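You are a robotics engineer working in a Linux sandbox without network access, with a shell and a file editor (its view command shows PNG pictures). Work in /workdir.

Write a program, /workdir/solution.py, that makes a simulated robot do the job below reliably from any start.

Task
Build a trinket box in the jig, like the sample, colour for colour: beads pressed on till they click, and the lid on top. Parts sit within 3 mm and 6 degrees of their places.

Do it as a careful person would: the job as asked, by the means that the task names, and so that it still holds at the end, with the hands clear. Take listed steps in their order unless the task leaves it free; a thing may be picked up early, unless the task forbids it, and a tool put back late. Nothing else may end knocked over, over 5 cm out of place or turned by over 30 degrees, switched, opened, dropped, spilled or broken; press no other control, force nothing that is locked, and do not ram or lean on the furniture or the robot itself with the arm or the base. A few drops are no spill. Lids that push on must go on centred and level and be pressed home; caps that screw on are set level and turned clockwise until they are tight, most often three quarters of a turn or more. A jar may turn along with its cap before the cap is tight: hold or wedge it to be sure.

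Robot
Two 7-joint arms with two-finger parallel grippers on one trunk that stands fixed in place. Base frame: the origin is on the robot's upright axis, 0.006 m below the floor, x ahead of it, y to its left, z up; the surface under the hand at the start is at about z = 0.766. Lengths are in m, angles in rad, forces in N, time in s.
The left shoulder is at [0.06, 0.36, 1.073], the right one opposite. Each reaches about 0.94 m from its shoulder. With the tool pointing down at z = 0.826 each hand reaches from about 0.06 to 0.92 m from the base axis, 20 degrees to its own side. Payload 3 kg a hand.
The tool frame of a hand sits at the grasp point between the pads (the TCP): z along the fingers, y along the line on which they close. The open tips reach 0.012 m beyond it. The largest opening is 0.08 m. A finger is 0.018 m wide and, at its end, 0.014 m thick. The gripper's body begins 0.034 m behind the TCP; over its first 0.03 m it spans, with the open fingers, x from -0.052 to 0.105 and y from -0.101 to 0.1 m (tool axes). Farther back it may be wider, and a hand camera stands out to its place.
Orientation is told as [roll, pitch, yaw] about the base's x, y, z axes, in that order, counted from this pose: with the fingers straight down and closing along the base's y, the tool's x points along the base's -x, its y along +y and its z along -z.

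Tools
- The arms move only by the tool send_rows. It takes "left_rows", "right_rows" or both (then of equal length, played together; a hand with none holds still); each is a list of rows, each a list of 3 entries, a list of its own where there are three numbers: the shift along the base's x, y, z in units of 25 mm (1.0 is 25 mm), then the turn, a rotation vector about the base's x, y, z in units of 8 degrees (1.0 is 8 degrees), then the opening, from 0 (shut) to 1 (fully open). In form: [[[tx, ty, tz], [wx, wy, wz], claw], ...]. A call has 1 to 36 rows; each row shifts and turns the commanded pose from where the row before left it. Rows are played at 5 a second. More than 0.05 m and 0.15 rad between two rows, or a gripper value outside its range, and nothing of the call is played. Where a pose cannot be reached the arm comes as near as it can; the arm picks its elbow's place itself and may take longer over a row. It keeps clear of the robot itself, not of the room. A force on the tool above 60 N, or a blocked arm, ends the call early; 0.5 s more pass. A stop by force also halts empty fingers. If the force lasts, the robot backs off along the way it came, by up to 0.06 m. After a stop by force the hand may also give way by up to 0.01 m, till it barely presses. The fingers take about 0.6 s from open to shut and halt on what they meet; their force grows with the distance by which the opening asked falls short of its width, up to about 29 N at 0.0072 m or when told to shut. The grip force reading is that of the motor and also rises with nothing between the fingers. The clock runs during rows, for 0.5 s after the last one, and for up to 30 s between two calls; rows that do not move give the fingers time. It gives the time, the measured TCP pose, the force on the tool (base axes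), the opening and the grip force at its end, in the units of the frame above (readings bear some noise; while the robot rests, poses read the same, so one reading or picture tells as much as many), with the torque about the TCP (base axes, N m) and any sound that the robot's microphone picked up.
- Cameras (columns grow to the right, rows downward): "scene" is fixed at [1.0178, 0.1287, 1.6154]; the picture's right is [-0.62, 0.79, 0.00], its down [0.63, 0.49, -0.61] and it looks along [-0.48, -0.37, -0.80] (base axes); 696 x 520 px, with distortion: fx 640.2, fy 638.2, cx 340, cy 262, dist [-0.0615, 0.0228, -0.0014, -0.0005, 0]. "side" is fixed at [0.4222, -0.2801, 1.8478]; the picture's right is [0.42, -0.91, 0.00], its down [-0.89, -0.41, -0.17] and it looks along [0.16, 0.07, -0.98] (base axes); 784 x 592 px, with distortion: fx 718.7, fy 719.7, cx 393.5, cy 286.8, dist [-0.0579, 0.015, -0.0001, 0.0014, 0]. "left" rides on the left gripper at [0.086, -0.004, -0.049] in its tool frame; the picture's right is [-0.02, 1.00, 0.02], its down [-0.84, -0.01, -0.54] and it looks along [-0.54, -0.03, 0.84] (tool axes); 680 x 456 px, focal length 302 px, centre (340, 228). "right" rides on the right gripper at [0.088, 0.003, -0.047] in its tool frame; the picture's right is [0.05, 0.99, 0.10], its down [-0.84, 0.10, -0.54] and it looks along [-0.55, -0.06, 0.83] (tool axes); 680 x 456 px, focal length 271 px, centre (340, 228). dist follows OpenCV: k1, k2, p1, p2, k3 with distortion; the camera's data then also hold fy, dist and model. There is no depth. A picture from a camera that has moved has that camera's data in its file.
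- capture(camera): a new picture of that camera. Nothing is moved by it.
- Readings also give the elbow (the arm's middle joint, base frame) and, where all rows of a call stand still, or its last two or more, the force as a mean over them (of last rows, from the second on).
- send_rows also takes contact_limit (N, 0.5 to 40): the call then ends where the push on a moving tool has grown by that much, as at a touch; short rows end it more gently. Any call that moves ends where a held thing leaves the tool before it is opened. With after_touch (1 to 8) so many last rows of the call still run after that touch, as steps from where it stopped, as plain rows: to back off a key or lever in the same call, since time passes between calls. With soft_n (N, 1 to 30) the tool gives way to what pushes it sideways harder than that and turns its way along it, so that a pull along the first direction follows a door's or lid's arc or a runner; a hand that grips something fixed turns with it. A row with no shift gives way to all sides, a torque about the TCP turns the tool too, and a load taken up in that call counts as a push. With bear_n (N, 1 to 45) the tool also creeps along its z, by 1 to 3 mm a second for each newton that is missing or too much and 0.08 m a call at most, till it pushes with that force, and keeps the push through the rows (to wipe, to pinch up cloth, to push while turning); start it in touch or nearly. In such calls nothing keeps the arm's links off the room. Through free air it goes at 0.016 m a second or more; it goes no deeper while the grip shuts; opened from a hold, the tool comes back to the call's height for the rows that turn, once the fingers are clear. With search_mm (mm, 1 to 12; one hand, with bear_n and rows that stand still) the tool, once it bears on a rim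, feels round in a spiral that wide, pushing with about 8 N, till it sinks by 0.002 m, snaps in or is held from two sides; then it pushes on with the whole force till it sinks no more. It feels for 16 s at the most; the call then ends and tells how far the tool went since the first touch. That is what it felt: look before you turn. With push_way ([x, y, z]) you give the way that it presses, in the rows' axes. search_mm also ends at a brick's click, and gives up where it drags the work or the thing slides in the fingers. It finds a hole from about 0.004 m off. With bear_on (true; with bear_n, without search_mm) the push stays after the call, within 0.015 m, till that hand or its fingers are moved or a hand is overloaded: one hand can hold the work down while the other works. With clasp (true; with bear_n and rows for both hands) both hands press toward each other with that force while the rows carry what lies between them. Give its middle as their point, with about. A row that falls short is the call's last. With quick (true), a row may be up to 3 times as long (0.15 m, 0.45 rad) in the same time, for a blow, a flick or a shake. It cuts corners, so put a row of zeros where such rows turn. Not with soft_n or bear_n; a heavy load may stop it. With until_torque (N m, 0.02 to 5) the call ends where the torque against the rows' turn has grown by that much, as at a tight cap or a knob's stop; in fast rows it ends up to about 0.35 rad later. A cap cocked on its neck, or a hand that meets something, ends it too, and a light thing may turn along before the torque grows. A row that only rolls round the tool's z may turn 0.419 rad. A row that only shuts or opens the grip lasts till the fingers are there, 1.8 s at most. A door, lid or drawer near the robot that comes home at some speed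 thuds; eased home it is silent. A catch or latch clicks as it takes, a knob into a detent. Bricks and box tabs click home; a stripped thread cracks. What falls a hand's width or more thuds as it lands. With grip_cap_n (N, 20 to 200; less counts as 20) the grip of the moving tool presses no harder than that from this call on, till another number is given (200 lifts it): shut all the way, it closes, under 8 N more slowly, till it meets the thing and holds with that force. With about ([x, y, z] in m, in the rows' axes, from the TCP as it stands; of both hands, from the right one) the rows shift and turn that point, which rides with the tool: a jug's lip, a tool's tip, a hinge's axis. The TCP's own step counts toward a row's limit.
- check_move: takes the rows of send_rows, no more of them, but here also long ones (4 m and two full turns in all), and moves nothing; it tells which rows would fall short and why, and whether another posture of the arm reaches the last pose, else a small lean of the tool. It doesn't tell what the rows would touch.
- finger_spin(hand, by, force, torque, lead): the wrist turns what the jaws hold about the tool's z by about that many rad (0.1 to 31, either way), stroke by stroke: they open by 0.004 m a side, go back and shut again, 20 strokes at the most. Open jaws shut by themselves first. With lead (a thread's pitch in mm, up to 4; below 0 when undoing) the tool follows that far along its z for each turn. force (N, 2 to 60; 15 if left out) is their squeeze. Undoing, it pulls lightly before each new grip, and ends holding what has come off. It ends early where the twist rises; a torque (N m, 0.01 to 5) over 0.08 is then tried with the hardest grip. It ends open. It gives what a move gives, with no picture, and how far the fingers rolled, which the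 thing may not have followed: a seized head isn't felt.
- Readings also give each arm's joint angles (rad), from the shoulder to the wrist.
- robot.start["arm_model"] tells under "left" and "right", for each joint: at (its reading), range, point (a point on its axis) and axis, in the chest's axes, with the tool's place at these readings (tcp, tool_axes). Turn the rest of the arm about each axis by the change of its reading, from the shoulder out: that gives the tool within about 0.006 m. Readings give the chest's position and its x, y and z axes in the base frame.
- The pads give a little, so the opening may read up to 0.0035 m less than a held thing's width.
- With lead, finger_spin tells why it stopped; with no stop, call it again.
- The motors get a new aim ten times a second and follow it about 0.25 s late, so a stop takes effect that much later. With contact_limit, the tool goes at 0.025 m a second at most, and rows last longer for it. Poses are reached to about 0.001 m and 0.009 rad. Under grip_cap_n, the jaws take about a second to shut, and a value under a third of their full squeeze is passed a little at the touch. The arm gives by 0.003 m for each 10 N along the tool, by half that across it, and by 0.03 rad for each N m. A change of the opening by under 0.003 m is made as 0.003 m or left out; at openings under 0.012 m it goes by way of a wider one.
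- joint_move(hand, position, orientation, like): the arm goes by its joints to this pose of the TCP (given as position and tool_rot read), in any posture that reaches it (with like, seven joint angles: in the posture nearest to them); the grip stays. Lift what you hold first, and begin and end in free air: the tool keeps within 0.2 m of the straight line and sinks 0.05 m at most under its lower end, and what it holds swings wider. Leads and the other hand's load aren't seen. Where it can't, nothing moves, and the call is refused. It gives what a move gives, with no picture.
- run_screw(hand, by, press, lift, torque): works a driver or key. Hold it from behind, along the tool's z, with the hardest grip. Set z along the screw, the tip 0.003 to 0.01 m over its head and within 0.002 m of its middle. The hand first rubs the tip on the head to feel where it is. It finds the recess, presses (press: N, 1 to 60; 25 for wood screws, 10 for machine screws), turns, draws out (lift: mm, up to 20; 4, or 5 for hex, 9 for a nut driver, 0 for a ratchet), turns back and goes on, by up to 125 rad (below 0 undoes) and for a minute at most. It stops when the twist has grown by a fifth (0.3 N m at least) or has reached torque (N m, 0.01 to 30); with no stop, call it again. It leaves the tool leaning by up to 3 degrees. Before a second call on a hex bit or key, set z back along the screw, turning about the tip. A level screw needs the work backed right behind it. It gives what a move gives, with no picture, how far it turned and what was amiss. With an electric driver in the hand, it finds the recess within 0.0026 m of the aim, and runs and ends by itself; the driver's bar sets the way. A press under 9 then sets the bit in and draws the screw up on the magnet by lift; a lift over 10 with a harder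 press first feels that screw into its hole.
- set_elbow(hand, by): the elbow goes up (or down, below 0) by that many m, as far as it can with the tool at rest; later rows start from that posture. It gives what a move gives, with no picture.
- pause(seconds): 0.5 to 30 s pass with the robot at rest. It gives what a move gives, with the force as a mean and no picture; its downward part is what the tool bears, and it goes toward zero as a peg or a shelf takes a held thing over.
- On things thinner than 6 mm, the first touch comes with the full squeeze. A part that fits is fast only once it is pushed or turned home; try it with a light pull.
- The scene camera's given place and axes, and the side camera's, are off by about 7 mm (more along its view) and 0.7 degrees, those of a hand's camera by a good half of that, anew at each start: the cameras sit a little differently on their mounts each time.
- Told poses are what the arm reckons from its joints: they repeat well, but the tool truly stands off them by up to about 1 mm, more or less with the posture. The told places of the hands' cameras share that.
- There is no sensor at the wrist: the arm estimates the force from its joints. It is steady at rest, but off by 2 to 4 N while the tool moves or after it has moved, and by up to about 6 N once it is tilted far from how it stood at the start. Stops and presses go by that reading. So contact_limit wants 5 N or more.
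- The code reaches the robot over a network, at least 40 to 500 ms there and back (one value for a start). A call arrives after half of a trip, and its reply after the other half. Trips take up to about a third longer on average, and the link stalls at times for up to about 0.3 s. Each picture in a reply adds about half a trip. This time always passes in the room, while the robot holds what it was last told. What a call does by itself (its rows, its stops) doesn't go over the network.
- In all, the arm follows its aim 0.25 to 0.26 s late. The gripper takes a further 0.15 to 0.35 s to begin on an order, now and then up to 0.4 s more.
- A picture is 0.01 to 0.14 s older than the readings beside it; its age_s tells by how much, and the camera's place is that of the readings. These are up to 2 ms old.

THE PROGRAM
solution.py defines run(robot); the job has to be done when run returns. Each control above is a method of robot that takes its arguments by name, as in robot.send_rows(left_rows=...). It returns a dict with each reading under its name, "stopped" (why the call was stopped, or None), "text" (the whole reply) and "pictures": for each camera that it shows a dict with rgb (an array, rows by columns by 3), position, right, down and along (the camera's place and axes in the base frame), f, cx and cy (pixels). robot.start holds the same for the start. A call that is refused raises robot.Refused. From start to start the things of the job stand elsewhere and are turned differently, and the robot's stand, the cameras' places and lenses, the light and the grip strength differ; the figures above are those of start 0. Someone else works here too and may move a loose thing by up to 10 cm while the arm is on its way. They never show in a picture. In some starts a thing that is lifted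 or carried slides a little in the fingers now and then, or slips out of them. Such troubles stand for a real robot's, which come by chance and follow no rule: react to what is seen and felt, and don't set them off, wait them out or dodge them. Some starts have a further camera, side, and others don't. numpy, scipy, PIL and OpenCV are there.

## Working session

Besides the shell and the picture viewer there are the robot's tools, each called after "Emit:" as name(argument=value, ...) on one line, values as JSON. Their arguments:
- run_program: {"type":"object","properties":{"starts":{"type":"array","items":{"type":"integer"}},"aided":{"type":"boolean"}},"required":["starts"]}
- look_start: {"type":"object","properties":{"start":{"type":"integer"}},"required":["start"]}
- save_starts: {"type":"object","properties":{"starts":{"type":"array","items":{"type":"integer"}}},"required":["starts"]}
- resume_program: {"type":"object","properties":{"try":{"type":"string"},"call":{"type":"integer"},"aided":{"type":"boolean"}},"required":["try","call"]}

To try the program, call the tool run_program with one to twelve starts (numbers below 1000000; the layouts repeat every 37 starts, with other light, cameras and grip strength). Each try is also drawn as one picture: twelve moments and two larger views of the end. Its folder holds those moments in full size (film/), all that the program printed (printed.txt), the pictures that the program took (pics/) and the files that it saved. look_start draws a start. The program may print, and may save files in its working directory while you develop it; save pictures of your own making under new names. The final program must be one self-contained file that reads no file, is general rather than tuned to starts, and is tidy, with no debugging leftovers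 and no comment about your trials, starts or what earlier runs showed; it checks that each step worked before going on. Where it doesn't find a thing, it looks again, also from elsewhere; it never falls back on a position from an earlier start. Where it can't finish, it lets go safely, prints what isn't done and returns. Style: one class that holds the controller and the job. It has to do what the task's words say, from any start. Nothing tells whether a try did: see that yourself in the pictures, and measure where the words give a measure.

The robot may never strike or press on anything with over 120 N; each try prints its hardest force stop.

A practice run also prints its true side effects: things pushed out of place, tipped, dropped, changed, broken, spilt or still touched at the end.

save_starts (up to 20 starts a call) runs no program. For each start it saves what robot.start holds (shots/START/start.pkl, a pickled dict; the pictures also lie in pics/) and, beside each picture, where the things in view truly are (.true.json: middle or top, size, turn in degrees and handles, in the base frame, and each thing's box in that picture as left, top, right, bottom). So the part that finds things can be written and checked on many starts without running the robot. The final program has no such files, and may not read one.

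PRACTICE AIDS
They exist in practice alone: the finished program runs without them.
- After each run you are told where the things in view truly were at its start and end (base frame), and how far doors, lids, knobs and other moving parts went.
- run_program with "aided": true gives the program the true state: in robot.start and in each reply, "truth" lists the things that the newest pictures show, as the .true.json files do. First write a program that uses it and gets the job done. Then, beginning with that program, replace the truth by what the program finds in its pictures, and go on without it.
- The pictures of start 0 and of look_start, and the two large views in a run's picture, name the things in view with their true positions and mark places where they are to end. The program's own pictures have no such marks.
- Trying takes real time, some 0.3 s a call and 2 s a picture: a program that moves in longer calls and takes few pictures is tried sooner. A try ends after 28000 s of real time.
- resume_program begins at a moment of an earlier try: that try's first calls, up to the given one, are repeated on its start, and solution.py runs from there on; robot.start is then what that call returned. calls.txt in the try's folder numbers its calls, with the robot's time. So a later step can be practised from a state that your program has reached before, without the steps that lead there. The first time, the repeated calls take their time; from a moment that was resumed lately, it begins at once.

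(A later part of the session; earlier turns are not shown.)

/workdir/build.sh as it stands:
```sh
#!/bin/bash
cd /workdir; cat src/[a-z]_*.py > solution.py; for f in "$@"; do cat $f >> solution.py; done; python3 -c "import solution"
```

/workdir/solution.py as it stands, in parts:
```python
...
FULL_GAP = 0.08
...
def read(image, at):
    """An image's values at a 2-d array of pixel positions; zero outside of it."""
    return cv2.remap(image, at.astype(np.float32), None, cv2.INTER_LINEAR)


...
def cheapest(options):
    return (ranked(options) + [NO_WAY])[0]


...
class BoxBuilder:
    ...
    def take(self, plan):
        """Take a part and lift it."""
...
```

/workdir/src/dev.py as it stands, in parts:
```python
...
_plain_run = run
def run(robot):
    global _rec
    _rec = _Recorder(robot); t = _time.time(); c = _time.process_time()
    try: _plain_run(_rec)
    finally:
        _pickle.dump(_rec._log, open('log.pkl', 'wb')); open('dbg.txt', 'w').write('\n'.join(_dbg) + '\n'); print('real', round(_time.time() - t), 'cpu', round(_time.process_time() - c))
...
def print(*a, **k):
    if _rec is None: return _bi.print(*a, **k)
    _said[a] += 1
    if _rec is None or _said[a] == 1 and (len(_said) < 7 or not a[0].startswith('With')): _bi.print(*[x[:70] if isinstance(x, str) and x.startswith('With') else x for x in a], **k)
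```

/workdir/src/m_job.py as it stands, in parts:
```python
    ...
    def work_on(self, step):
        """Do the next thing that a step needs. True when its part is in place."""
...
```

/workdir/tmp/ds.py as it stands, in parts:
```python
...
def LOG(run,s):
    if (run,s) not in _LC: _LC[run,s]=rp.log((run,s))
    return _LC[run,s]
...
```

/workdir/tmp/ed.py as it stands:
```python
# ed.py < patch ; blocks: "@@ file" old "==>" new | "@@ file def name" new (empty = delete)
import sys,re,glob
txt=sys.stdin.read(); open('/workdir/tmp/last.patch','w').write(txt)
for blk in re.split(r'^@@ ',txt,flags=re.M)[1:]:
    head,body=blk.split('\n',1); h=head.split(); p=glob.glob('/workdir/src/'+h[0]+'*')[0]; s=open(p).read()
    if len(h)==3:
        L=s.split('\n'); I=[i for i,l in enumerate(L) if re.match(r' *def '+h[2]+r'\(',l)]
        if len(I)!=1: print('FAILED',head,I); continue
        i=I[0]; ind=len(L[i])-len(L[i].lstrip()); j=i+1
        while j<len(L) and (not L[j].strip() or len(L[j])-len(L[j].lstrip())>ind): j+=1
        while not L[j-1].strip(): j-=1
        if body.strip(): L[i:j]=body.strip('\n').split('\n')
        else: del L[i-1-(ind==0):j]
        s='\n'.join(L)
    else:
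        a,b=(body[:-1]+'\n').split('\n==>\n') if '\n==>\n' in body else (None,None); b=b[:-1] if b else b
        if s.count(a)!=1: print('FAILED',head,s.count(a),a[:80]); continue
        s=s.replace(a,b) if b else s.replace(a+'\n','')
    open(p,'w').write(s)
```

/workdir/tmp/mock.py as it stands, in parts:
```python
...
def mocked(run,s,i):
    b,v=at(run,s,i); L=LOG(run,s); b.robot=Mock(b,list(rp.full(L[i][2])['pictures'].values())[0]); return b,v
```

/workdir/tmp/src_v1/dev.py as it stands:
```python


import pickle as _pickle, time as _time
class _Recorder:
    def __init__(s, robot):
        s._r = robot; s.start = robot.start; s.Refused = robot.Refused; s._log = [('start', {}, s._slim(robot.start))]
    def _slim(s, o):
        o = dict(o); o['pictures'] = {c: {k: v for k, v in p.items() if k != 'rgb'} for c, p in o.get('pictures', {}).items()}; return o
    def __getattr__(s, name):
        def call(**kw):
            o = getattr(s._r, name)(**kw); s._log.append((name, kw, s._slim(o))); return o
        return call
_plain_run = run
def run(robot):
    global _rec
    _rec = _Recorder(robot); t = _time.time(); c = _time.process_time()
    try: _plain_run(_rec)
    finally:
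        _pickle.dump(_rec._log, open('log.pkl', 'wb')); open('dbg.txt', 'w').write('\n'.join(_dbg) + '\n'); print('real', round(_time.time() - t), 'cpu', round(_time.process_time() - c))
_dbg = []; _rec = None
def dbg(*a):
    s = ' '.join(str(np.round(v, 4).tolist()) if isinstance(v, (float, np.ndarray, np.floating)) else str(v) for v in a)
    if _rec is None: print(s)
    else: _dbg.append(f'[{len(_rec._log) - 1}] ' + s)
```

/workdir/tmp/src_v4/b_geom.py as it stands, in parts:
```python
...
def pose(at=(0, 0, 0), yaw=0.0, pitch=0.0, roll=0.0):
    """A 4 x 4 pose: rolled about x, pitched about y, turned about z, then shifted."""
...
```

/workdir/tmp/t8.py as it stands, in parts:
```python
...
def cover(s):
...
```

Emit:
run_program(starts=[37,38,39,40,41,42,43,44,45,46,47,48], aided=true)

```text
start 37: the program crashed; ended at 263 s after 108 calls; force stops 0; side effects: none; picture: runs/019_start37/film.png
truly, at the start (base frame, m): purple drilled bar middle [0.688, -0.041, 0.772], turned -12.0 degrees; purple drilled bar middle [0.5, -0.196, 0.772], turned 96.0 degrees; plain drilled bar middle [0.701, -0.136, 0.772], turned -170.0 degrees; plain drilled bar middle [0.656, 0.011, 0.772], turned -6.0 degrees; green drilled bar middle [0.63, -0.076, 0.772], turned 3.0 degrees; green drilled bar middle [0.648, -0.588, 0.772], turned 141.0 degrees; pink drilled bar middle [0.651, -0.354, 0.772], turned 155.0 degrees; pink drilled bar middle [0.665, -0.435, 0.772], turned -55.0 degrees; knobbed stick lid middle [0.511, -0.418, 0.781], turned -124.0 degrees; corner bead middle [0.54, -0.233, 0.774], turned 179.0 degrees; corner bead middle [0.547, -0.026, 0.774], turned 99.0 degrees; corner bead middle [0.52, -0.291, 0.774], turned -55.0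 degrees; corner bead middle [0.536, -0.141, 0.774], turned -99.0 degrees; sample trinket box middle [0.637, 0.111, 0.814], turned -89.0 degrees; dowelled stick floor middle [0.642, -0.235, 0.804], turned -95.0 degrees; rubber stamp middle [0.855, 0.211, 0.805], turned -56.0 degrees
truly, at the end (base frame, m): purple drilled bar middle [0.69, -0.239, 0.79], turned 84.0 degrees; purple drilled bar middle [0.595, -0.23, 0.79], turned 85.0 degrees; plain drilled bar middle [0.638, -0.282, 0.802], turned 175.0 degrees; plain drilled bar middle [0.656, 0.011, 0.772], turned -6.0 degrees; green drilled bar middle [0.63, -0.076, 0.772], turned 3.0 degrees; green drilled bar middle [0.648, -0.588, 0.772], turned 141.0 degrees; pink drilled bar middle [0.651, -0.354, 0.772], turned 155.0 degrees; pink drilled bar middle [0.665, -0.435, 0.772], turned -55.0 degrees; knobbed stick lid middle [0.511, -0.418, 0.781], turned -124.0 degrees; corner bead middle [0.54, -0.233, 0.774], turned 179.0 degrees; corner bead middle [0.547, -0.026, 0.774], turned 99.0 degrees; corner bead middle [0.52, -0.291, 0.774], turned -55.0 degrees; corner bead middle [0.536, -0.141, 0.774], turned -99.0 degrees; dowelled stick floor middle [0.642, -0.234, 0.804], turned -95.0 degrees; pen stand with a star middle [0.81, -0.265, 0.807], turned -97.0 degrees; square stick pot middle [0.893, -0.382, 0.79], turned -139.0 degrees
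real 458 cpu 69
Traceback (most recent call last):
  File "solution.py", line 1818, in run
    try: _plain_run(_rec)
         ~~~~~~~~~~^^^^^^
  File "solution.py", line 1801, in run
    BoxBuilder(robot).build()
    ~~~~~~~~~~~~~~~~~~~~~~~^^
  File "solution.py", line 1788, in build
    self.assemble()
    ~~~~~~~~~~~~~^^
  File "solution.py", line 1778, in assemble
    if self.do_step(step):
       ~~~~~~~~~~~~^^^^^^
  File "solution.py", line 1740, in do_step
    if in_place or self.work_on(step):
                   ~~~~~~~~~~~~^^^^^^
  File "solution.py", line 1695, in work_on
    plan = self.next_plan(step)
  File "solution.py", line 1688, in next_plan
    part = self.seen_closely(plan)
  File "solution.py", line 1664, in seen_closely
    view = self.look_at(plan.hand, point, tool_pose(point, yaw_of(plan.take.tool) + turn * DEG, 18 * DEG))
                                                                  ^^^^^^^^^
AttributeError: 'types.SimpleNamespace' object has no attribute 'take'

start 38: the program ran to its end; ended at 849 s after 402 calls; force stops 0; side effects: none; picture: runs/019_start38/film.png
truly, at the start (base frame, m): purple drilled bar middle [0.748, -0.034, 0.756], turned -12.0 degrees; purple drilled bar middle [0.737, -0.512, 0.756], turned -59.0 degrees; plain drilled bar middle [0.562, -0.375, 0.756], turned -170.0 degrees; plain drilled bar middle [0.601, -0.014, 0.756], turned 14.0 degrees; green drilled bar middle [0.748, -0.093, 0.756], turned -15.0 degrees; green drilled bar middle [0.576, -0.172, 0.756], turned 79.0 degrees; pink drilled bar middle [0.628, 0.023, 0.756], turned 14.0 degrees; pink drilled bar middle [0.639, -0.325, 0.756], turned 176.0 degrees; knobbed stick lid middle [0.606, -0.499, 0.764], turned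 -142.0 degrees; corner bead middle [0.664, -0.101, 0.758], turned 85.0 degrees; corner bead middle [0.661, -0.28, 0.758], turned -165.0 degrees; corner bead middle [0.545, -0.25, 0.758], turned -132.0 degrees; corner bead middle [0.549, -0.138, 0.758], turned -171.0 degrees; sample trinket box middle [0.707, 0.149, 0.795], turned -99.0 degrees; dowelled stick floor middle [0.708, -0.196, 0.786], turned -96.0 degrees; pen stand with a star middle [0.89, -0.214, 0.791], turned -72.0 degrees
truly, at the end (base frame, m): purple drilled bar middle [0.753, -0.2, 0.773], turned 84.0 degrees; purple drilled bar middle [0.663, -0.19, 0.773], turned -96.0 degrees; plain drilled bar middle [0.704, -0.24, 0.784], turned 174.0 degrees; plain drilled bar middle [0.713, -0.15, 0.784], turned 174.0 degrees; green drilled bar middle [0.753, -0.2, 0.795], turned -96.0 degrees; green drilled bar middle [0.663, -0.19, 0.795], turned 84.0 degrees; pink drilled bar middle [0.713, -0.15, 0.807], turned -6.0 degrees; pink drilled bar middle [0.703, -0.24, 0.807], turned -6.0 degrees; knobbed stick lid middle [0.708, -0.194, 0.822], turned -96.0 degrees; corner bead middle [0.758, -0.155, 0.821], turned -6.0 degrees; corner bead middle [0.748, -0.245, 0.821], turned -77.0 degrees; corner bead middle [0.658, -0.235, 0.821], turned -144.0 degrees; corner bead middle [0.668, -0.145, 0.821], turned 45.0 degrees
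With the plain bar: the bar is not as it was.
All parts are in their places.
real 1108 cpu 99

start 39: the program ran to its end; ended at 880 s after 375 calls; force stops 0; side effects: none; picture: runs/019_start39/film.png
truly, at the start (base frame, m): purple drilled bar middle [0.751, -0.231, 0.77], turned 19.0 degrees; purple drilled bar middle [0.767, -0.011, 0.77], turned 133.0 degrees; plain drilled bar middle [0.82, -0.342, 0.77], turned -118.0 degrees; plain drilled bar middle [0.794, -0.527, 0.77], turned -71.0 degrees; green drilled bar middle [0.617, -0.067, 0.77], turned 57.0 degrees; green drilled bar middle [0.678, -0.072, 0.77], turned 85.0 degrees; pink drilled bar middle [0.708, 0.043, 0.77], turned 25.0 degrees; pink drilled bar middle [0.7, -0.47, 0.77], turned 3.0 degrees; knobbed stick lid middle [0.646, -0.35, 0.779], turned -104.0 degrees; corner bead middle [0.598, 0.085, 0.772], turned -90.0 degrees; corner bead middle [0.617, 0.05, 0.772], turned 16.0 degrees; corner bead middle [0.736, -0.35, 0.772], turned 55.0 degrees; corner bead middle [0.676, -0.222, 0.772], turned 60.0 degrees; sample trinket box middle [0.733, 0.214, 0.809], turned -85.0 degrees; dowelled stick floor middle [0.774, -0.134, 0.8], turned -87.0 degrees
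truly, at the end (base frame, m): purple drilled bar middle [0.728, -0.136, 0.787], turned -87.0 degrees; purple drilled bar middle [0.817, -0.131, 0.787], turned -87.0 degrees; plain drilled bar middle [0.775, -0.179, 0.798], turned -177.0 degrees; plain drilled bar middle [0.77, -0.089, 0.798], turned -177.0 degrees; green drilled bar middle [0.728, -0.136, 0.809], turned 93.0 degrees; green drilled bar middle [0.818, -0.131, 0.809], turned -87.0 degrees; pink drilled bar middle [0.776, -0.178, 0.82], turned 3.0 degrees; pink drilled bar middle [0.771, -0.089, 0.82], turned 3.0 degrees; knobbed stick lid middle [0.773, -0.133, 0.835], turned -87.0 degrees; corner bead middle [0.73, -0.181, 0.835], turned 92.0 degrees; corner bead middle [0.726, -0.091, 0.835], turned 67.0 degrees; corner bead middle [0.82, -0.176, 0.835], turned -119.0 degrees; corner bead middle [0.816, -0.087, 0.835], turned -153.0 degrees; cotton rag middle [0.712, 0.451, 0.765], its own corners [[0.547, 0.561, 0.766], [0.596, 0.305, 0.767], [0.858, 0.349, 0.765], [0.81, 0.604, 0.767]], 100% lying open
All parts are in their places.
real 1176 cpu 89

start 40: the program ran to its end; ended at 846 s after 405 calls; force stops 0; side effects: none; picture: runs/019_start40/film.png
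truly, at the start (base frame, m): purple drilled bar middle [0.857, -0.041, 0.762], turned -25.0 degrees; purple drilled bar middle [0.607, -0.395, 0.762], turned 72.0 degrees; plain drilled bar middle [0.682, -0.153, 0.762], turned 31.0 degrees; plain drilled bar middle [0.664, -0.265, 0.762], turned -157.0 degrees; green drilled bar middle [0.76, -0.491, 0.762], turned -146.0 degrees; green drilled bar middle [0.774, -0.319, 0.762], turned 171.0 degrees; pink drilled bar middle [0.708, -0.045, 0.762], turned -121.0 degrees; pink drilled bar middle [0.782, -0.366, 0.762], turned -1.0 degrees; knobbed stick lid middle [0.675, -0.434, 0.771], turned -119.0 degrees; corner bead middle [0.739, 0.052, 0.764], turned 179.0 degrees; corner bead middle [0.762, -0.036, 0.764], turned 39.0 degrees; corner bead middle [0.651, -0.027, 0.764], turned -53.0 degrees; corner bead middle [0.705, 0.044, 0.764], turned -9.0 degrees; dowelled stick floor middle [0.8, -0.189, 0.793], turned -96.0 degrees; sample trinket box middle [0.801, 0.158, 0.802], turned -132.0 degrees; cotton rag middle [0.837, 0.398, 0.757], its own corners [[0.692, 0.534, 0.758], [0.699, 0.274, 0.758], [0.964, 0.273, 0.757], [0.959, 0.532, 0.758]], 100% lying open
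truly, at the end (base frame, m): purple drilled bar middle [0.754, -0.183, 0.779], turned 83.0 degrees; purple drilled bar middle [0.845, -0.194, 0.779], turned -97.0 degrees; plain drilled bar middle [0.805, -0.142, 0.791], turned -7.0 degrees; plain drilled bar middle [0.793, -0.235, 0.791], turned 173.0 degrees; green drilled bar middle [0.754, -0.183, 0.802], turned -97.0 degrees; green drilled bar middle [0.845, -0.194, 0.802], turned 83.0 degrees; pink drilled bar middle [0.805, -0.143, 0.814], turned 173.0 degrees; pink drilled bar middle [0.794, -0.235, 0.814], turned -7.0 degrees; knobbed stick lid middle [0.8, -0.188, 0.829], turned -97.0 degrees; corner bead middle [0.748, -0.229, 0.829], turned 118.0 degrees; corner bead middle [0.851, -0.148, 0.829], turned -71.0 degrees; corner bead middle [0.84, -0.241, 0.829], turned 117.0 degrees; corner bead middle [0.759, -0.137, 0.829], turned -45.0 degrees
All parts are in their places.
real 1184 cpu 94

start 41: the program ran to its end; ended at 876 s after 411 calls; force stops 0; side effects: none; picture: runs/019_start41/film.png
truly, at the start (base frame, m): purple drilled bar middle [0.887, -0.316, 0.764], turned -102.0 degrees; purple drilled bar middle [0.846, -0.389, 0.764], turned -84.0 degrees; plain drilled bar middle [0.781, 0.031, 0.764], turned 65.0 degrees; plain drilled bar middle [0.829, 0.094, 0.764], turned -19.0 degrees; green drilled bar middle [0.665, -0.013, 0.764], turned -157.0 degrees; green drilled bar middle [0.75, 0.138, 0.764], turned 4.0 degrees; pink drilled bar middle [0.82, -0.219, 0.764], turned -173.0 degrees; pink drilled bar middle [0.746, -0.458, 0.764], turned 134.0 degrees; knobbed stick lid middle [0.706, -0.256, 0.772], turned -94.0 degrees; corner bead middle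 [0.712, 0.098, 0.766], turned -170.0 degrees; corner bead middle [0.656, -0.075, 0.766], turned 103.0 degrees; corner bead middle [0.711, -0.166, 0.766], turned -26.0 degrees; corner bead middle [0.619, 0.119, 0.766], turned -51.0 degrees; sample trinket box middle [0.751, 0.241, 0.803], turned -83.0 degrees; cotton rag middle [0.735, 0.489, 0.759], its own corners [[0.568, 0.596, 0.76], [0.621, 0.342, 0.761], [0.882, 0.389, 0.759], [0.83, 0.643, 0.761]], 100% lying open; dowelled stick floor middle [0.805, -0.094, 0.794], turned -86.0 degrees
truly, at the end (base frame, m): purple drilled bar middle [0.761, -0.098, 0.781], turned -85.0 degrees; purple drilled bar middle [0.849, -0.09, 0.781], turned 95.0 degrees; plain drilled bar middle [0.809, -0.138, 0.792], turned 5.0 degrees; plain drilled bar middle [0.801, -0.05, 0.792], turned 5.0 degrees; green drilled bar middle [0.85, -0.09, 0.803], turned 95.0 degrees; green drilled bar middle [0.761, -0.098, 0.803], turned 95.0 degrees; pink drilled bar middle [0.809, -0.138, 0.814], turned -175.0 degrees; pink drilled bar middle [0.801, -0.049, 0.814], turned -175.0 degrees; knobbed stick lid middle [0.805, -0.093, 0.829], turned -85.0 degrees; corner bead middle [0.765, -0.142, 0.829], turned -1.0 degrees; corner bead middle [0.853, -0.134, 0.829], turned 0.0 degrees; corner bead middle [0.846, -0.046, 0.829], turned -95.0 degrees; corner bead middle [0.757, -0.054, 0.829], turned -62.0 degrees
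All parts are in their places.
real 1186 cpu 105

start 42: the program crashed; ended at 188 s after 64 calls; force stops 0; side effects: none; picture: runs/019_start42/film.png
truly, at the start (base frame, m): purple drilled bar middle [0.615, 0.097, 0.766], turned 179.0 degrees; purple drilled bar middle [0.627, -0.341, 0.766], turned -25.0 degrees; plain drilled bar middle [0.669, -0.003, 0.766], turned -14.0 degrees; plain drilled bar middle [0.775, -0.417, 0.766], turned 139.0 degrees; green drilled bar middle [0.588, 0.063, 0.766], turned -175.0 degrees; green drilled bar middle [0.565, -0.081, 0.766], turned -98.0 degrees; pink drilled bar middle [0.72, -0.252, 0.766], turned -13.0 degrees; pink drilled bar middle [0.647, -0.049, 0.766], turned 6.0 degrees; knobbed stick lid middle [0.601, -0.433, 0.775], turned 15.0 degrees; corner bead middle [0.51, 0.09, 0.768], turned 101.0 degrees; corner bead middle [0.521, -0.284, 0.768], turned -155.0 degrees; corner bead middle [0.624, -0.29, 0.768], turned 161.0 degrees; corner bead middle [0.556, -0.27, 0.768], turned -38.0 degrees; sample trinket box middle [0.617, 0.196, 0.806], turned -97.0 degrees; dowelled stick floor middle [0.679, -0.148, 0.797], turned -85.0 degrees
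truly, at the end (base frame, m): purple drilled bar middle [0.615, 0.097, 0.766], turned 179.0 degrees; purple drilled bar middle [0.726, -0.143, 0.783], turned 95.0 degrees; plain drilled bar middle [0.669, -0.003, 0.766], turned -14.0 degrees; plain drilled bar middle [0.775, -0.417, 0.766], turned 139.0 degrees; green drilled bar middle [0.588, 0.063, 0.766], turned -175.0 degrees; green drilled bar middle [0.565, -0.081, 0.766], turned -98.0 degrees; pink drilled bar middle [0.72, -0.252, 0.766], turned -13.0 degrees; pink drilled bar middle [0.647, -0.049, 0.766], turned 6.0 degrees; knobbed stick lid middle [0.601, -0.433, 0.775], turned 15.0 degrees; corner bead middle [0.51, 0.09, 0.768], turned 101.0 degrees; corner bead middle [0.521, -0.284, 0.768], turned -155.0 degrees; corner bead middle [0.624, -0.29, 0.768], turned 161.0 degrees; corner bead middle [0.556, -0.27, 0.768], turned -38.0 degrees; dowelled stick floor middle [0.68, -0.147, 0.797], turned -85.0 degrees; pen stand with a star middle [0.883, -0.121, 0.801], turned -153.0 degrees; braided stick pot middle [0.971, -0.076, 0.881], turned -85.0 degrees
real 382 cpu 62
Traceback (most recent call last):
  File "solution.py", line 1818, in run
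    try: _plain_run(_rec)
         ~~~~~~~~~~^^^^^^
  File "solution.py", line 1801, in run
    BoxBuilder(robot).build()
    ~~~~~~~~~~~~~~~~~~~~~~~^^
  File "solution.py", line 1788, in build
    self.assemble()
    ~~~~~~~~~~~~~^^
  File "solution.py", line 1778, in assemble
    if self.do_step(step):
       ~~~~~~~~~~~~^^^^^^
  File "solution.py", line 1740, in do_step
    if in_place or self.work_on(step):
                   ~~~~~~~~~~~~^^^^^^
  File "solution.py", line 1695, in work_on
    plan = self.next_plan(step)
  File "solution.py", line 1688, in next_plan
    part = self.seen_closely(plan)
  File "solution.py", line 1664, in seen_closely
    view = self.look_at(plan.hand, point, tool_pose(point, yaw_of(plan.take.tool) + turn * DEG, 18 * DEG))
                                                                  ^^^^^^^^^
AttributeError: 'types.SimpleNamespace' object has no attribute 'take'

start 43: the program crashed; ended at 385 s after 152 calls; force stops 0; side effects: none; picture: runs/019_start43/film.png
truly, at the start (base frame, m): purple drilled bar middle [0.82, -0.245, 0.767], turned -73.0 degrees; purple drilled bar middle [0.667, -0.223, 0.767], turned -163.0 degrees; plain drilled bar middle [0.815, -0.405, 0.767], turned 6.0 degrees; plain drilled bar middle [0.807, -0.352, 0.767], turned -174.0 degrees; green drilled bar middle [0.671, 0.15, 0.767], turned -180.0 degrees; green drilled bar middle [0.756, -0.015, 0.767], turned -168.0 degrees; pink drilled bar middle [0.65, -0.099, 0.767], turned -37.0 degrees; pink drilled bar middle [0.725, 0.051, 0.767], turned 179.0 degrees; knobbed stick lid middle [0.682, -0.403, 0.776], turned 105.0 degrees; corner bead middle [0.587, 0.145, 0.77], turned -27.0 degrees; corner bead middle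 [0.652, -0.028, 0.77], turned -18.0 degrees; corner bead middle [0.626, 0.023, 0.77], turned 25.0 degrees; corner bead middle [0.713, 0.119, 0.77], turned -159.0 degrees; sample trinket box middle [0.718, 0.248, 0.809], turned -81.0 degrees; dowelled stick floor middle [0.777, -0.099, 0.799], turned -86.0 degrees
truly, at the end (base frame, m): purple drilled bar middle [0.825, -0.096, 0.785], turned 94.0 degrees; purple drilled bar middle [0.73, -0.103, 0.785], turned -86.0 degrees; plain drilled bar middle [0.775, -0.051, 0.797], turned 4.0 degrees; plain drilled bar middle [0.781, -0.147, 0.797], turned -176.0 degrees; green drilled bar middle [0.826, -0.096, 0.809], turned -86.0 degrees; green drilled bar middle [0.756, -0.015, 0.767], turned -168.0 degrees; pink drilled bar middle [0.65, -0.099, 0.767], turned -37.0 degrees; pink drilled bar middle [0.725, 0.051, 0.767], turned 179.0 degrees; knobbed stick lid middle [0.682, -0.403, 0.776], turned 105.0 degrees; corner bead middle [0.587, 0.145, 0.77], turned -27.0 degrees; corner bead middle [0.652, -0.028, 0.77], turned -18.0 degrees; corner bead middle [0.626, 0.023, 0.77], turned 25.0 degrees; corner bead middle [0.713, 0.119, 0.77], turned -159.0 degrees; dowelled stick floor middle [0.778, -0.099, 0.799], turned -86.0 degrees; pen stand with a star middle [0.974, -0.032, 0.802], turned -161.0 degrees; square stick pot middle [0.998, -0.182, 0.784], turned -179.0 degrees
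real 576 cpu 72
Traceback (most recent call last):
  File "solution.py", line 1818, in run
    try: _plain_run(_rec)
         ~~~~~~~~~~^^^^^^
  File "solution.py", line 1801, in run
    BoxBuilder(robot).build()
    ~~~~~~~~~~~~~~~~~~~~~~~^^
  File "solution.py", line 1788, in build
    self.assemble()
    ~~~~~~~~~~~~~^^
  File "solution.py", line 1778, in assemble
    if self.do_step(step):
       ~~~~~~~~~~~~^^^^^^
  File "solution.py", line 1740, in do_step
    if in_place or self.work_on(step):
                   ~~~~~~~~~~~~^^^^^^
  File "solution.py", line 1695, in work_on
    plan = self.next_plan(step)
  File "solution.py", line 1688, in next_plan
    part = self.seen_closely(plan)
  File "solution.py", line 1664, in seen_closely
    view = self.look_at(plan.hand, point, tool_pose(point, yaw_of(plan.take.tool) + turn * DEG, 18 * DEG))
                                                                  ^^^^^^^^^
AttributeError: 'types.SimpleNamespace' object has no attribute 'take'

start 44: the program ran to its end; ended at 788 s after 377 calls; force stops 0; side effects: none; picture: runs/019_start44/film.png
truly, at the start (base frame, m): purple drilled bar middle [0.749, -0.339, 0.759], turned -60.0 degrees; purple drilled bar middle [0.665, -0.09, 0.759], turned -180.0 degrees; plain drilled bar middle [0.732, -0.527, 0.759], turned 176.0 degrees; plain drilled bar middle [0.591, -0.209, 0.759], turned 117.0 degrees; green drilled bar middle [0.679, -0.391, 0.759], turned 166.0 degrees; green drilled bar middle [0.782, -0.472, 0.759], turned -11.0 degrees; pink drilled bar middle [0.53, -0.067, 0.759], turned 52.0 degrees; pink drilled bar middle [0.709, -0.018, 0.759], turned 151.0 degrees; knobbed stick lid middle [0.555, -0.37, 0.767], turned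 -83.0 degrees; corner bead middle [0.59, -0.02, 0.761], turned -92.0 degrees; corner bead middle [0.583, 0.062, 0.761], turned -128.0 degrees; corner bead middle [0.64, -0.349, 0.761], turned -123.0 degrees; corner bead middle [0.53, -0.178, 0.761], turned -67.0 degrees; sample trinket box middle [0.647, 0.158, 0.798], turned -84.0 degrees; cotton rag middle [0.634, 0.39, 0.754], its own corners [[0.469, 0.5, 0.755], [0.518, 0.245, 0.755], [0.78, 0.287, 0.754], [0.732, 0.543, 0.755]], 100% lying open; dowelled stick floor middle [0.694, -0.195, 0.789], turned -87.0 degrees
truly, at the end (base frame, m): purple drilled bar middle [0.738, -0.192, 0.776], turned -88.0 degrees; purple drilled bar middle [0.649, -0.197, 0.776], turned -87.0 degrees; plain drilled bar middle [0.692, -0.15, 0.787], turned -177.0 degrees; plain drilled bar middle [0.695, -0.24, 0.787], turned -177.0 degrees; green drilled bar middle [0.739, -0.193, 0.798], turned 93.0 degrees; green drilled bar middle [0.649, -0.196, 0.798], turned 93.0 degrees; pink drilled bar middle [0.692, -0.15, 0.809], turned 3.0 degrees; pink drilled bar middle [0.696, -0.24, 0.809], turned 2.0 degrees; knobbed stick lid middle [0.693, -0.193, 0.825], turned 93.0 degrees; corner bead middle [0.737, -0.147, 0.824], turned 90.0 degrees; corner bead middle [0.65, -0.242, 0.824], turned -140.0 degrees; corner bead middle [0.741, -0.238, 0.824], turned 135.0 degrees; corner bead middle [0.646, -0.151, 0.824], turned 70.0 degrees; cotton rag middle [0.634, 0.39, 0.754], its own corners [[0.469, 0.5, 0.755], [0.518, 0.245, 0.755], [0.78, 0.287, 0.754], [0.732, 0.543, 0.755]], 100% lying open
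All parts are in their places.
real 1152 cpu 92

start 45: the program ran to its end; ended at 761 s after 375 calls; force stops 0; side effects: none; picture: runs/019_start45/film.png
truly, at the start (base frame, m): purple drilled bar middle [0.499, 0.131, 0.762], turned -89.0 degrees; purple drilled bar middle [0.612, -0.237, 0.762], turned 11.0 degrees; plain drilled bar middle [0.574, -0.2, 0.762], turned -171.0 degrees; plain drilled bar middle [0.655, 0.117, 0.762], turned -3.0 degrees; green drilled bar middle [0.73, -0.173, 0.762], turned 155.0 degrees; green drilled bar middle [0.724, -0.392, 0.762], turned 160.0 degrees; pink drilled bar middle [0.609, 0.198, 0.762], turned 168.0 degrees; pink drilled bar middle [0.507, -0.052, 0.762], turned -87.0 degrees; knobbed stick lid middle [0.539, -0.332, 0.77], turned -62.0 degrees; corner bead middle [0.649, 0.043, 0.764], turned -85.0 degrees; corner bead middle [0.703, 0.053, 0.764], turned -63.0 degrees; corner bead middle [0.519, 0.231, 0.764], turned -142.0 degrees; corner bead middle [0.569, 0.103, 0.764], turned 41.0 degrees; dowelled stick floor middle [0.665, -0.057, 0.792], turned -89.0 degrees; sample trinket box middle [0.631, 0.294, 0.801], turned -85.0 degrees; pen stand with a star middle [0.839, -0.045, 0.795], turned -111.0 degrees
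truly, at the end (base frame, m): purple drilled bar middle [0.62, -0.057, 0.779], turned -90.0 degrees; purple drilled bar middle [0.709, -0.057, 0.779], turned 90.0 degrees; plain drilled bar middle [0.664, -0.102, 0.79], turned 180.0 degrees; plain drilled bar middle [0.665, -0.012, 0.79], turned 0.0 degrees; green drilled bar middle [0.709, -0.057, 0.801], turned 90.0 degrees; green drilled bar middle [0.62, -0.057, 0.801], turned 90.0 degrees; pink drilled bar middle [0.665, -0.012, 0.812], turned 0.0 degrees; pink drilled bar middle [0.664, -0.102, 0.812], turned 180.0 degrees; knobbed stick lid middle [0.665, -0.056, 0.827], turned 90.0 degrees; corner bead middle [0.709, -0.102, 0.827], turned -175.0 degrees; corner bead middle [0.71, -0.012, 0.827], turned 69.0 degrees; corner bead middle [0.619, -0.102, 0.827], turned -165.0 degrees; corner bead middle [0.62, -0.012, 0.827], turned -141.0 degrees; sample trinket box middle [0.631, 0.293, 0.801], turned -85.0 degrees; cotton rag middle [0.633, 0.53, 0.757], its own corners [[0.473, 0.648, 0.758], [0.51, 0.391, 0.758], [0.773, 0.421, 0.757], [0.738, 0.678, 0.758]], 100% lying open
All parts are in their places.
real 1060 cpu 99

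start 46: the program crashed; ended at 402 s after 178 calls; force stops 0; side effects: none; picture: runs/019_start46/film.png
truly, at the start (base frame, m): purple drilled bar middle [0.739, 0.052, 0.771], turned -161.0 degrees; purple drilled bar middle [0.85, -0.388, 0.771], turned 89.0 degrees; plain drilled bar middle [0.84, -0.29, 0.771], turned 10.0 degrees; plain drilled bar middle [0.808, -0.07, 0.771], turned -154.0 degrees; green drilled bar middle [0.779, 0.014, 0.771], turned -6.0 degrees; green drilled bar middle [0.768, -0.413, 0.771], turned -90.0 degrees; pink drilled bar middle [0.661, -0.47, 0.771], turned -163.0 degrees; pink drilled bar middle [0.648, -0.177, 0.771], turned -152.0 degrees; knobbed stick lid middle [0.663, -0.355, 0.78], turned -109.0 degrees; corner bead middle [0.704, -0.087, 0.774], turned -155.0 degrees; corner bead middle [0.751, -0.284, 0.774], turned 121.0 degrees; corner bead middle [0.637, -0.23, 0.774], turned -102.0 degrees; corner bead middle [0.667, -0.014, 0.774], turned 139.0 degrees; sample trinket box middle [0.744, 0.161, 0.811], turned -96.0 degrees; dowelled stick floor middle [0.779, -0.179, 0.801], turned -91.0 degrees
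truly, at the end (base frame, m): purple drilled bar middle [0.824, -0.181, 0.788], turned -91.0 degrees; purple drilled bar middle [0.733, -0.18, 0.788], turned 89.0 degrees; plain drilled bar middle [0.778, -0.226, 0.8], turned -1.0 degrees; plain drilled bar middle [0.78, -0.135, 0.8], turned 179.0 degrees; green drilled bar middle [0.779, 0.014, 0.771], turned -6.0 degrees; green drilled bar middle [0.823, -0.181, 0.811], turned -91.0 degrees; pink drilled bar middle [0.661, -0.47, 0.771], turned -163.0 degrees; pink drilled bar middle [0.648, -0.177, 0.771], turned -152.0 degrees; knobbed stick lid middle [0.663, -0.355, 0.78], turned -109.0 degrees; corner bead middle [0.704, -0.087, 0.774], turned -155.0 degrees; corner bead middle [0.751, -0.284, 0.774], turned 121.0 degrees; corner bead middle [0.637, -0.23, 0.774], turned -102.0 degrees; corner bead middle [0.667, -0.014, 0.774], turned 139.0 degrees; dowelled stick floor middle [0.779, -0.18, 0.801], turned -91.0 degrees; pen stand with a star middle [0.958, -0.142, 0.805], turned -107.0 degrees; braided stick pot middle [1.058, -0.147, 0.886], turned -82.0 degrees
real 633 cpu 86
Traceback (most recent call last):
  File "solution.py", line 1818, in run
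    try: _plain_run(_rec)
         ~~~~~~~~~~^^^^^^
  File "solution.py", line 1801, in run
    BoxBuilder(robot).build()
    ~~~~~~~~~~~~~~~~~~~~~~~^^
  File "solution.py", line 1788, in build
    self.assemble()
    ~~~~~~~~~~~~~^^
  File "solution.py", line 1778, in assemble
    if self.do_step(step):
       ~~~~~~~~~~~~^^^^^^
  File "solution.py", line 1740, in do_step
    if in_place or self.work_on(step):
                   ~~~~~~~~~~~~^^^^^^
  File "solution.py", line 1695, in work_on
    plan = self.next_plan(step)
  File "solution.py", line 1688, in next_plan
    part = self.seen_closely(plan)
  File "solution.py", line 1664, in seen_closely
    view = self.look_at(plan.hand, point, tool_pose(point, yaw_of(plan.take.tool) + turn * DEG, 18 * DEG))
                                                                  ^^^^^^^^^
AttributeError: 'types.SimpleNamespace' object has no attribute 'take'

start 47: the program crashed; ended at 257 s after 107 calls; force stops 0; side effects: none; picture: runs/019_start47/film.png
truly, at the start (base frame, m): purple drilled bar middle [0.621, 0.043, 0.76], turned -95.0 degrees; purple drilled bar middle [0.687, -0.257, 0.76], turned -163.0 degrees; plain drilled bar middle [0.693, -0.074, 0.76], turned -4.0 degrees; plain drilled bar middle [0.548, -0.113, 0.76], turned 164.0 degrees; green drilled bar middle [0.567, -0.073, 0.76], turned -8.0 degrees; green drilled bar middle [0.767, -0.463, 0.76], turned -153.0 degrees; pink drilled bar middle [0.713, -0.372, 0.76], turned 20.0 degrees; pink drilled bar middle [0.556, -0.238, 0.76], turned 78.0 degrees; knobbed stick lid middle [0.568, -0.397, 0.769], turned 115.0 degrees; corner bead middle [0.583, -0.003, 0.763], turned -87.0 degrees; corner bead middle [0.483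, -0.053, 0.763], turned 72.0 degrees; corner bead middle [0.532, 0.088, 0.763], turned -25.0 degrees; corner bead middle [0.496, -0.017, 0.763], turned 21.0 degrees; sample trinket box middle [0.606, 0.196, 0.801], turned -93.0 degrees; cotton rag middle [0.59, 0.425, 0.755], its own corners [[0.419, 0.527, 0.756], [0.482, 0.274, 0.757], [0.741, 0.331, 0.755], [0.679, 0.583, 0.757]], 100% lying open; dowelled stick floor middle [0.682, -0.155, 0.791], turned -84.0 degrees
truly, at the end (base frame, m): purple drilled bar middle [0.636, -0.161, 0.778], turned -83.0 degrees; purple drilled bar middle [0.728, -0.15, 0.778], turned -83.0 degrees; plain drilled bar middle [0.693, -0.074, 0.76], turned -4.0 degrees; plain drilled bar middle [0.687, -0.201, 0.789], turned -173.0 degrees; green drilled bar middle [0.567, -0.073, 0.76], turned -8.0 degrees; green drilled bar middle [0.767, -0.463, 0.76], turned -153.0 degrees; pink drilled bar middle [0.713, -0.372, 0.76], turned 20.0 degrees; pink drilled bar middle [0.556, -0.238, 0.76], turned 78.0 degrees; knobbed stick lid middle [0.568, -0.397, 0.769], turned 115.0 degrees; corner bead middle [0.583, -0.003, 0.763], turned -87.0 degrees; corner bead middle [0.483, -0.053, 0.763], turned 72.0 degrees; corner bead middle [0.532, 0.088, 0.763], turned -25.0 degrees; corner bead middle [0.496, -0.017, 0.763], turned 21.0 degrees; dowelled stick floor middle [0.682, -0.156, 0.791], turned -83.0 degrees; pen stand with a star middle [0.89, -0.125, 0.796], turned -152.0 degrees; braided stick pot middle [0.937, -0.098, 0.875], turned -50.0 degrees
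real 458 cpu 67
Traceback (most recent call last):
  File "solution.py", line 1818, in run
    try: _plain_run(_rec)
         ~~~~~~~~~~^^^^^^
  File "solution.py", line 1801, in run
    BoxBuilder(robot).build()
    ~~~~~~~~~~~~~~~~~~~~~~~^^
  File "solution.py", line 1788, in build
    self.assemble()
    ~~~~~~~~~~~~~^^
  File "solution.py", line 1778, in assemble
    if self.do_step(step):
       ~~~~~~~~~~~~^^^^^^
  File "solution.py", line 1740, in do_step
    if in_place or self.work_on(step):
                   ~~~~~~~~~~~~^^^^^^
  File "solution.py", line 1695, in work_on
    plan = self.next_plan(step)
  File "solution.py", line 1688, in next_plan
    part = self.seen_closely(plan)
  File "solution.py", line 1664, in seen_closely
    view = self.look_at(plan.hand, point, tool_pose(point, yaw_of(plan.take.tool) + turn * DEG, 18 * DEG))
                                                                  ^^^^^^^^^
AttributeError: 'types.SimpleNamespace' object has no attribute 'take'

start 48: the program crashed; ended at 612 s after 237 calls; force stops 0; side effects: none; picture: runs/019_start48/film.png
truly, at the start (base frame, m): purple drilled bar middle [0.836, 0.056, 0.765], turned -94.0 degrees; purple drilled bar middle [0.694, -0.39, 0.765], turned -14.0 degrees; plain drilled bar middle [0.843, -0.36, 0.765], turned -32.0 degrees; plain drilled bar middle [0.718, 0.069, 0.765], turned -59.0 degrees; green drilled bar middle [0.881, -0.056, 0.765], turned 178.0 degrees; green drilled bar middle [0.859, -0.472, 0.765], turned -152.0 degrees; pink drilled bar middle [0.709, -0.175, 0.765], turned -160.0 degrees; pink drilled bar middle [0.847, -0.274, 0.765], turned -7.0 degrees; knobbed stick lid middle [0.705, -0.308, 0.773], turned -89.0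 degrees; corner bead middle [0.649, 0.007, 0.767], turned -171.0 degrees; corner bead middle [0.733, -0.004, 0.767], turned 160.0 degrees; corner bead middle [0.697, -0.095, 0.767], turned 177.0 degrees; corner bead middle [0.691, -0.048, 0.767], turned 100.0 degrees; sample trinket box middle [0.807, 0.224, 0.804], turned -56.0 degrees; cotton rag middle [0.821, 0.458, 0.76], its own corners [[0.665, 0.581, 0.761], [0.693, 0.322, 0.762], [0.957, 0.344, 0.76], [0.931, 0.602, 0.762]], 100% lying open
truly, at the end (base frame, m): purple drilled bar middle [0.788, -0.13, 0.782], turned -91.0 degrees; purple drilled bar middle [0.877, -0.133, 0.782], turned -91.0 degrees; plain drilled bar middle [0.832, -0.176, 0.793], turned -1.0 degrees; plain drilled bar middle [0.834, -0.087, 0.793], turned 179.0 degrees; green drilled bar middle [0.789, -0.13, 0.804], turned -91.0 degrees; green drilled bar middle [0.877, -0.133, 0.804], turned -92.0 degrees; pink drilled bar middle [0.831, -0.176, 0.815], turned -1.0 degrees; pink drilled bar middle [0.847, -0.274, 0.765], turned -7.0 degrees; knobbed stick lid middle [0.705, -0.308, 0.773], turned -89.0 degrees; corner bead middle [0.649, 0.007, 0.767], turned -171.0 degrees; corner bead middle [0.733, -0.004, 0.767], turned 160.0 degrees; corner bead middle [0.697, -0.095, 0.767], turned 177.0 degrees; corner bead middle [0.691, -0.048, 0.767], turned 100.0 degrees; dowelled stick floor middle [0.833, -0.131, 0.795], turned -91.0 degrees; pen stand with a star middle [1.015, -0.169, 0.8], turned -135.0 degrees; square stick pot middle [1.068, -0.267, 0.781], turned -112.0 degrees
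real 801 cpu 83
Traceback (most recent call last):
  File "solution.py", line 1818, in run
    try: _plain_run(_rec)
         ~~~~~~~~~~^^^^^^
  File "solution.py", line 1801, in run
    BoxBuilder(robot).build()
    ~~~~~~~~~~~~~~~~~~~~~~~^^
  File "solution.py", line 1788, in build
    self.assemble()
    ~~~~~~~~~~~~~^^
  File "solution.py", line 1778, in assemble
    if self.do_step(step):
       ~~~~~~~~~~~~^^^^^^
  File "solution.py", line 1740, in do_step
    if in_place or self.work_on(step):
                   ~~~~~~~~~~~~^^^^^^
  File "solution.py", line 1695, in work_on
    plan = self.next_plan(step)
  File "solution.py", line 1688, in next_plan
    part = self.seen_closely(plan)
  File "solution.py", line 1664, in seen_closely
    view = self.look_at(plan.hand, point, tool_pose(point, yaw_of(plan.take.tool) + turn * DEG, 18 * DEG))
                                                                  ^^^^^^^^^
AttributeError: 'types.SimpleNamespace' object has no attribute 'take'
```

```bash
cd /workdir; python3 tmp/ed.py <<'E'
@@ i_
            best = cheapest([best, Record(cost=cost, action='drag', part=part, hand=hand, start=start, path=path, shift=shift)])
==>
            best = cheapest([best, Record(cost=cost, action='drag', part=part, hand=hand, take=Record(tool=start, opening=0),
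                                          path=path, shift=shift)])
@@ j_
    def reach_for(self, hand, part, tool, opening):
        """Bring the open fingers down around a part, making sure on the way that it is still there."""
        self.claw[hand] = opening / FULL_GAP
==>
    def reach_for(self, plan):
        """Bring the fingers down to a part, making sure on the way that it is still there."""
        hand, part, tool = plan.hand, plan.part, plan.take.tool
        self.claw[hand] = plan.take.opening / FULL_GAP
@@ j_
        self.reach_for(hand, part, plan.take.tool, plan.take.opening)
==>
        self.reach_for(plan)
@@ j_
        self.reach_for(plan.hand, plan.part, plan.start, 0)
==>
        self.reach_for(plan)
E
python3 --version; cat >> src/dev.py <<'E'
import sys as _sys, linecache as _lc
_cover = set()
def _on_line(code, n):
    if code.co_filename.endswith('solution.py'): _cover.add(code.co_qualname.split('.<')[0].split('.')[-1] + ':' + _lc.getline(code.co_filename, n).strip())
    return _sys.monitoring.DISABLE
try:
    _sys.monitoring.use_tool_id(1, 'cov'); _sys.monitoring.register_callback(1, _sys.monitoring.events.LINE, _on_line); _sys.monitoring.set_events(1, _sys.monitoring.events.LINE)
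except Exception: pass
E
sed -i "s#open('dbg.txt', 'w').write('\\\\n'.join(_dbg) + '\\\\n');#open('dbg.txt', 'w').write('\\\\n'.join(_dbg) + '\\\\n'); open('cover.txt', 'w').write('\\\\n'.join(_cover));#" src/dev.py; grep -c cover.txt src/dev.py
cat > tmp/cov.py <<'E'
# cov.py run.. : statements never run
import sys,glob,ast
C=set()
for r in sys.argv[1:]:
    for f in glob.glob(f'/workdir/runs/{int(r):03d}_*/cover.txt'): C|=set(open(f).read().split('\n'))
src=''.join(open(f).read() for f in sorted(glob.glob('/workdir/src/[a-z]_*.py'))); Ls=src.split('\n'); T=ast.parse(src)
F=[n for n in T.body if isinstance(n,ast.FunctionDef)]+[m for n in T.body if isinstance(n,ast.ClassDef) for m in n.body if isinstance(m,ast.FunctionDef)]
for f in F:
    if not any(c.startswith(f.name+':') for c in C): print('--',f.name,end=' '); continue
    for n in ast.walk(f):
        if isinstance(n,ast.stmt) and n is not f and not(isinstance(n,ast.Expr) and isinstance(n.value,ast.Constant)) and not any(f.name+':'+Ls[i-1].strip() in C for i in range(n.lineno,n.end_lineno+1)):
            print('\n',f.name,':',Ls[n.lineno-1].strip()[:70],end='')
E
./build.sh src/dev.py; cat tmp/mock.py; cat tmp/t8.py
```

```text
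Python 3.13.15
1
from ds import *
class Mock:
    Refused=RuntimeError
    def __init__(s,b,pic): s.b=b; s.pic=pic; s.T={h:b.aim[h].copy() for h in SIDE}; s.n=0; s.rows=0
    def send_rows(s,**k):
        st=dict(s.b.state,stopped=None,heard=None); s.n+=1
        for h in SIDE:
            for t,w,c in k.get(h+'_rows',[]):
                assert norm(t)*0.025<0.05 and norm(w)*8*DEG<0.15 and 0<=c<=1,(t,w,c); s.rows+=1
                s.T[h]=shifted(s.T[h],np.array(t)*0.025); s.T[h][:3,:3]=Rotation.from_rotvec(np.array(w)*8*DEG).as_matrix()@s.T[h][:3,:3]
            st[h+'_position']=s.T[h][:3,3]; st[h+'_tool_rot']=Rotation.from_matrix((s.T[h]@pose(pitch=-np.pi))[:3,:3]).as_euler('xyz'); st[h+'_finger_gap']=0.0135
        return st
    def capture(s,camera): return {'pictures':{camera:s.pic}}
def mocked(run,s,i):
    b,v=at(run,s,i); L=LOG(run,s); b.robot=Mock(b,list(rp.full(L[i][2])['pictures'].values())[0]); return b,v
from mock import *
def world(s):
    b=BoxBuilder(Record(start=tr.load(s))); T=tr.things(s); x,y,a=tr.jig(s)
    bar=[t for t in T if 'bar' in t['name']][0]; b.table=bar['foot_top_z'][0]; b.scale=bar['size'][0]/114
    b.jig=b.floor=pose((x,y,b.table),wrapped(a*DEG,np.pi))
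    b.sample=b.jig@pose((-0.012,0.347,0.005))
    for t in T:
        k=[k for k,w in(('bar','drilled'),('bead','bead'),('lid','knobbed')) if w in t['name']]
        if k: b.loose.append(loose_part(k[0],t['name'].split()[0] if k[0]=='bar' else None,pose((*t['centre'][:2],b.table),t['yaw']*DEG)))
        if 'sample' in t['name']: b.sample=pose((*t['centre'][:2],b.table+0.005),(t['yaw']+90)*DEG)@pose((0.019,0,0))
    b.clutter=filled([block((0.135,0.2),(-0.07,0.05),(0,0.085),b.jig),block((0.175,0.2),(-0.55,0.22),(0,0.085),b.jig)],0.012)
    b.steps=[Record(kind='bar',colour=c,seat=bar_seat(l,sd)) for l,c in enumerate(COLOURS) for sd in(-1,1)]+[Record(kind='bead',colour=None,seat=x) for x in BEAD_SEATS]+[Record(kind='lid',colour=None,seat=LID_SEAT)]
    return b
def cover(s):
    b=world(s); st=tr.load(s); b.robot=Mock(b,None); V=[]
    def look(h):
        p=dict(st['pictures'][h]); F=b.tool(h)@b.told_mount[h]; p.update(position=F[:3,3],right=F[:3,0],down=F[:3,1],along=F[:3,2]); b.state[h+'_finger_gap']=0.08
        return b.developed(h,p)
    b.look=look; b.notice=lambda v:None
    for h in SIDE: V+=b.survey(h)
    n=[(sum(b.in_sight(v,p.kind,p.pose) for v in V),p) for p in b.loose]
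    return [k for k,p in n],[(p.kind,(apply(inv(b.jig),p.pose[:3,3])[:2]*1000).round().tolist()) for k,p in n if k==0]
if __name__=='__main__':
  for s in map(int,sys.argv[1:]):
    b=world(s); t0=time.time(); out=[]
    for p in b.loose: p.astray=b.gets_walled_in(p)
    out.append(f'{time.time()-t0:.0f}s')
    for i,st in enumerate(b.steps):
        F=b.fittings(st); C=[p for p in b.loose if alike(p,st)]
        if not F: out.append(f'{i}:NOFIT')
        if F and C:
          for k in range(4):
            P=b.plan_for([p for p in b.loose if p.astray],[]) or b.plan_for(C,F)
            if not P: out.append(f'{i}:NONE'); break
            pl=min(P,key=lambda plan: plan.cost + 10 * apart(plan.part.pose, b.seat_of(st)))
            if pl.action=='fit':
                f=pl.way
                if f.slide>0.004 or pl.cost>3 or f.cost>2 or st.kind=='bead' and pl.grip.name[0]>8: out.append(f'{i}:{pl.hand[0]}{pl.grip.name[0]},{pl.grip.name[2]} c{pl.cost:.0f}/{f.cost:.0f}'+(f' s{f.slide*1000:.0f}' if f.slide else '')+(f' R{tilt_of(f.tilt)/DEG:.0f}' if f.rolled else ''))
                b.forget(pl.part); break
            if pl.part.astray: out.append('early lay'); pl.part.astray=False
            if pl.action=='lay': out.append(f'{i}:lay {pl.hand[0]}{pl.grip.name[0]} c{pl.cost:.0f}'); pl.part.pose=pl.put.part
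            else: out.append(f'{i}:drag c{pl.cost:.0f} {pl.hand[0]}{(pl.shift[:2]*1000).round().astype(int).tolist()}'); pl.part.pose=shifted(pl.part.pose,pl.shift)
        b.built.append(st)
    print(s,f'{time.time()-t0:.0f}s',cover(s)[1] or '',' | '.join(out),flush=True)
```

```bash
cd /workdir/tmp && cat > t45.py <<'E'
from mock import *
L=LOG(19,37); i=max(i for i in range(len(L)) if 'snap' in L[i][2])
b,v=mocked(19,37,i); b.built.append(b.steps[len(b.built)])
S.dbg=lambda *a: print(*(a if a[0] in('plan','handover') else a[:1]),end=' ')
b.notice=lambda view: b.loose; b.is_gone=lambda *a: False
try: b.work_on(b.steps[len(b.built)])
except Mishap as m: print('M',m)
E
timeout 200 python3 t45.py 2>&1 | tail -8; cd ..; ./build.sh src/dev.py
```

```text
plan 3 plain bar drag left False 11.0 [0.66 0.01] True False False stroke stroke stroke Exception ignored in: <function _removeHandlerRef at 0x7f1f21bd7ce0>
Traceback (most recent call last):
  File "/workdir/solution.py", line 1851, in _on_line
AttributeError: 'NoneType' object has no attribute 'monitoring'
```

```bash
cd /workdir; python3 - <<'E'
s=open('src/dev.py').read()
s=s.replace("""try:
    _sys.monitoring.use_tool_id(1, 'cov'); _sys.monitoring.register_callback(1, _sys.monitoring.events.LINE, _on_line); _sys.monitoring.set_events(1, _sys.monitoring.events.LINE)
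except Exception: pass
""","")
s=s.replace("    try: _plain_run(_rec)\n    finally:\n","    _sys.monitoring.use_tool_id(1, 'cov'); _sys.monitoring.register_callback(1, _sys.monitoring.events.LINE, _on_line); _sys.monitoring.set_events(1, _sys.monitoring.events.LINE)\n    try: _plain_run(_rec)\n    finally:\n        _sys.monitoring.set_events(1, 0)\n")
open('src/dev.py','w').write(s)
E
./build.sh src/dev.py; cd /tmp && python3 -c "
import sys; sys.path.insert(0,'/workdir'); import solution as S
S._plain_run=lambda r: S.pose()
S.run(S.Record(start={},Refused=None)); print(open('cover.txt').read()[:100])"
```

```text
real 0 cpu 0
pose:[sa * cb, sa * sb * sc + ca * cc, sa * sb * cc - ca * sc, at[1]],
pose:(ca, cb, cc), (sa, sb, s
```

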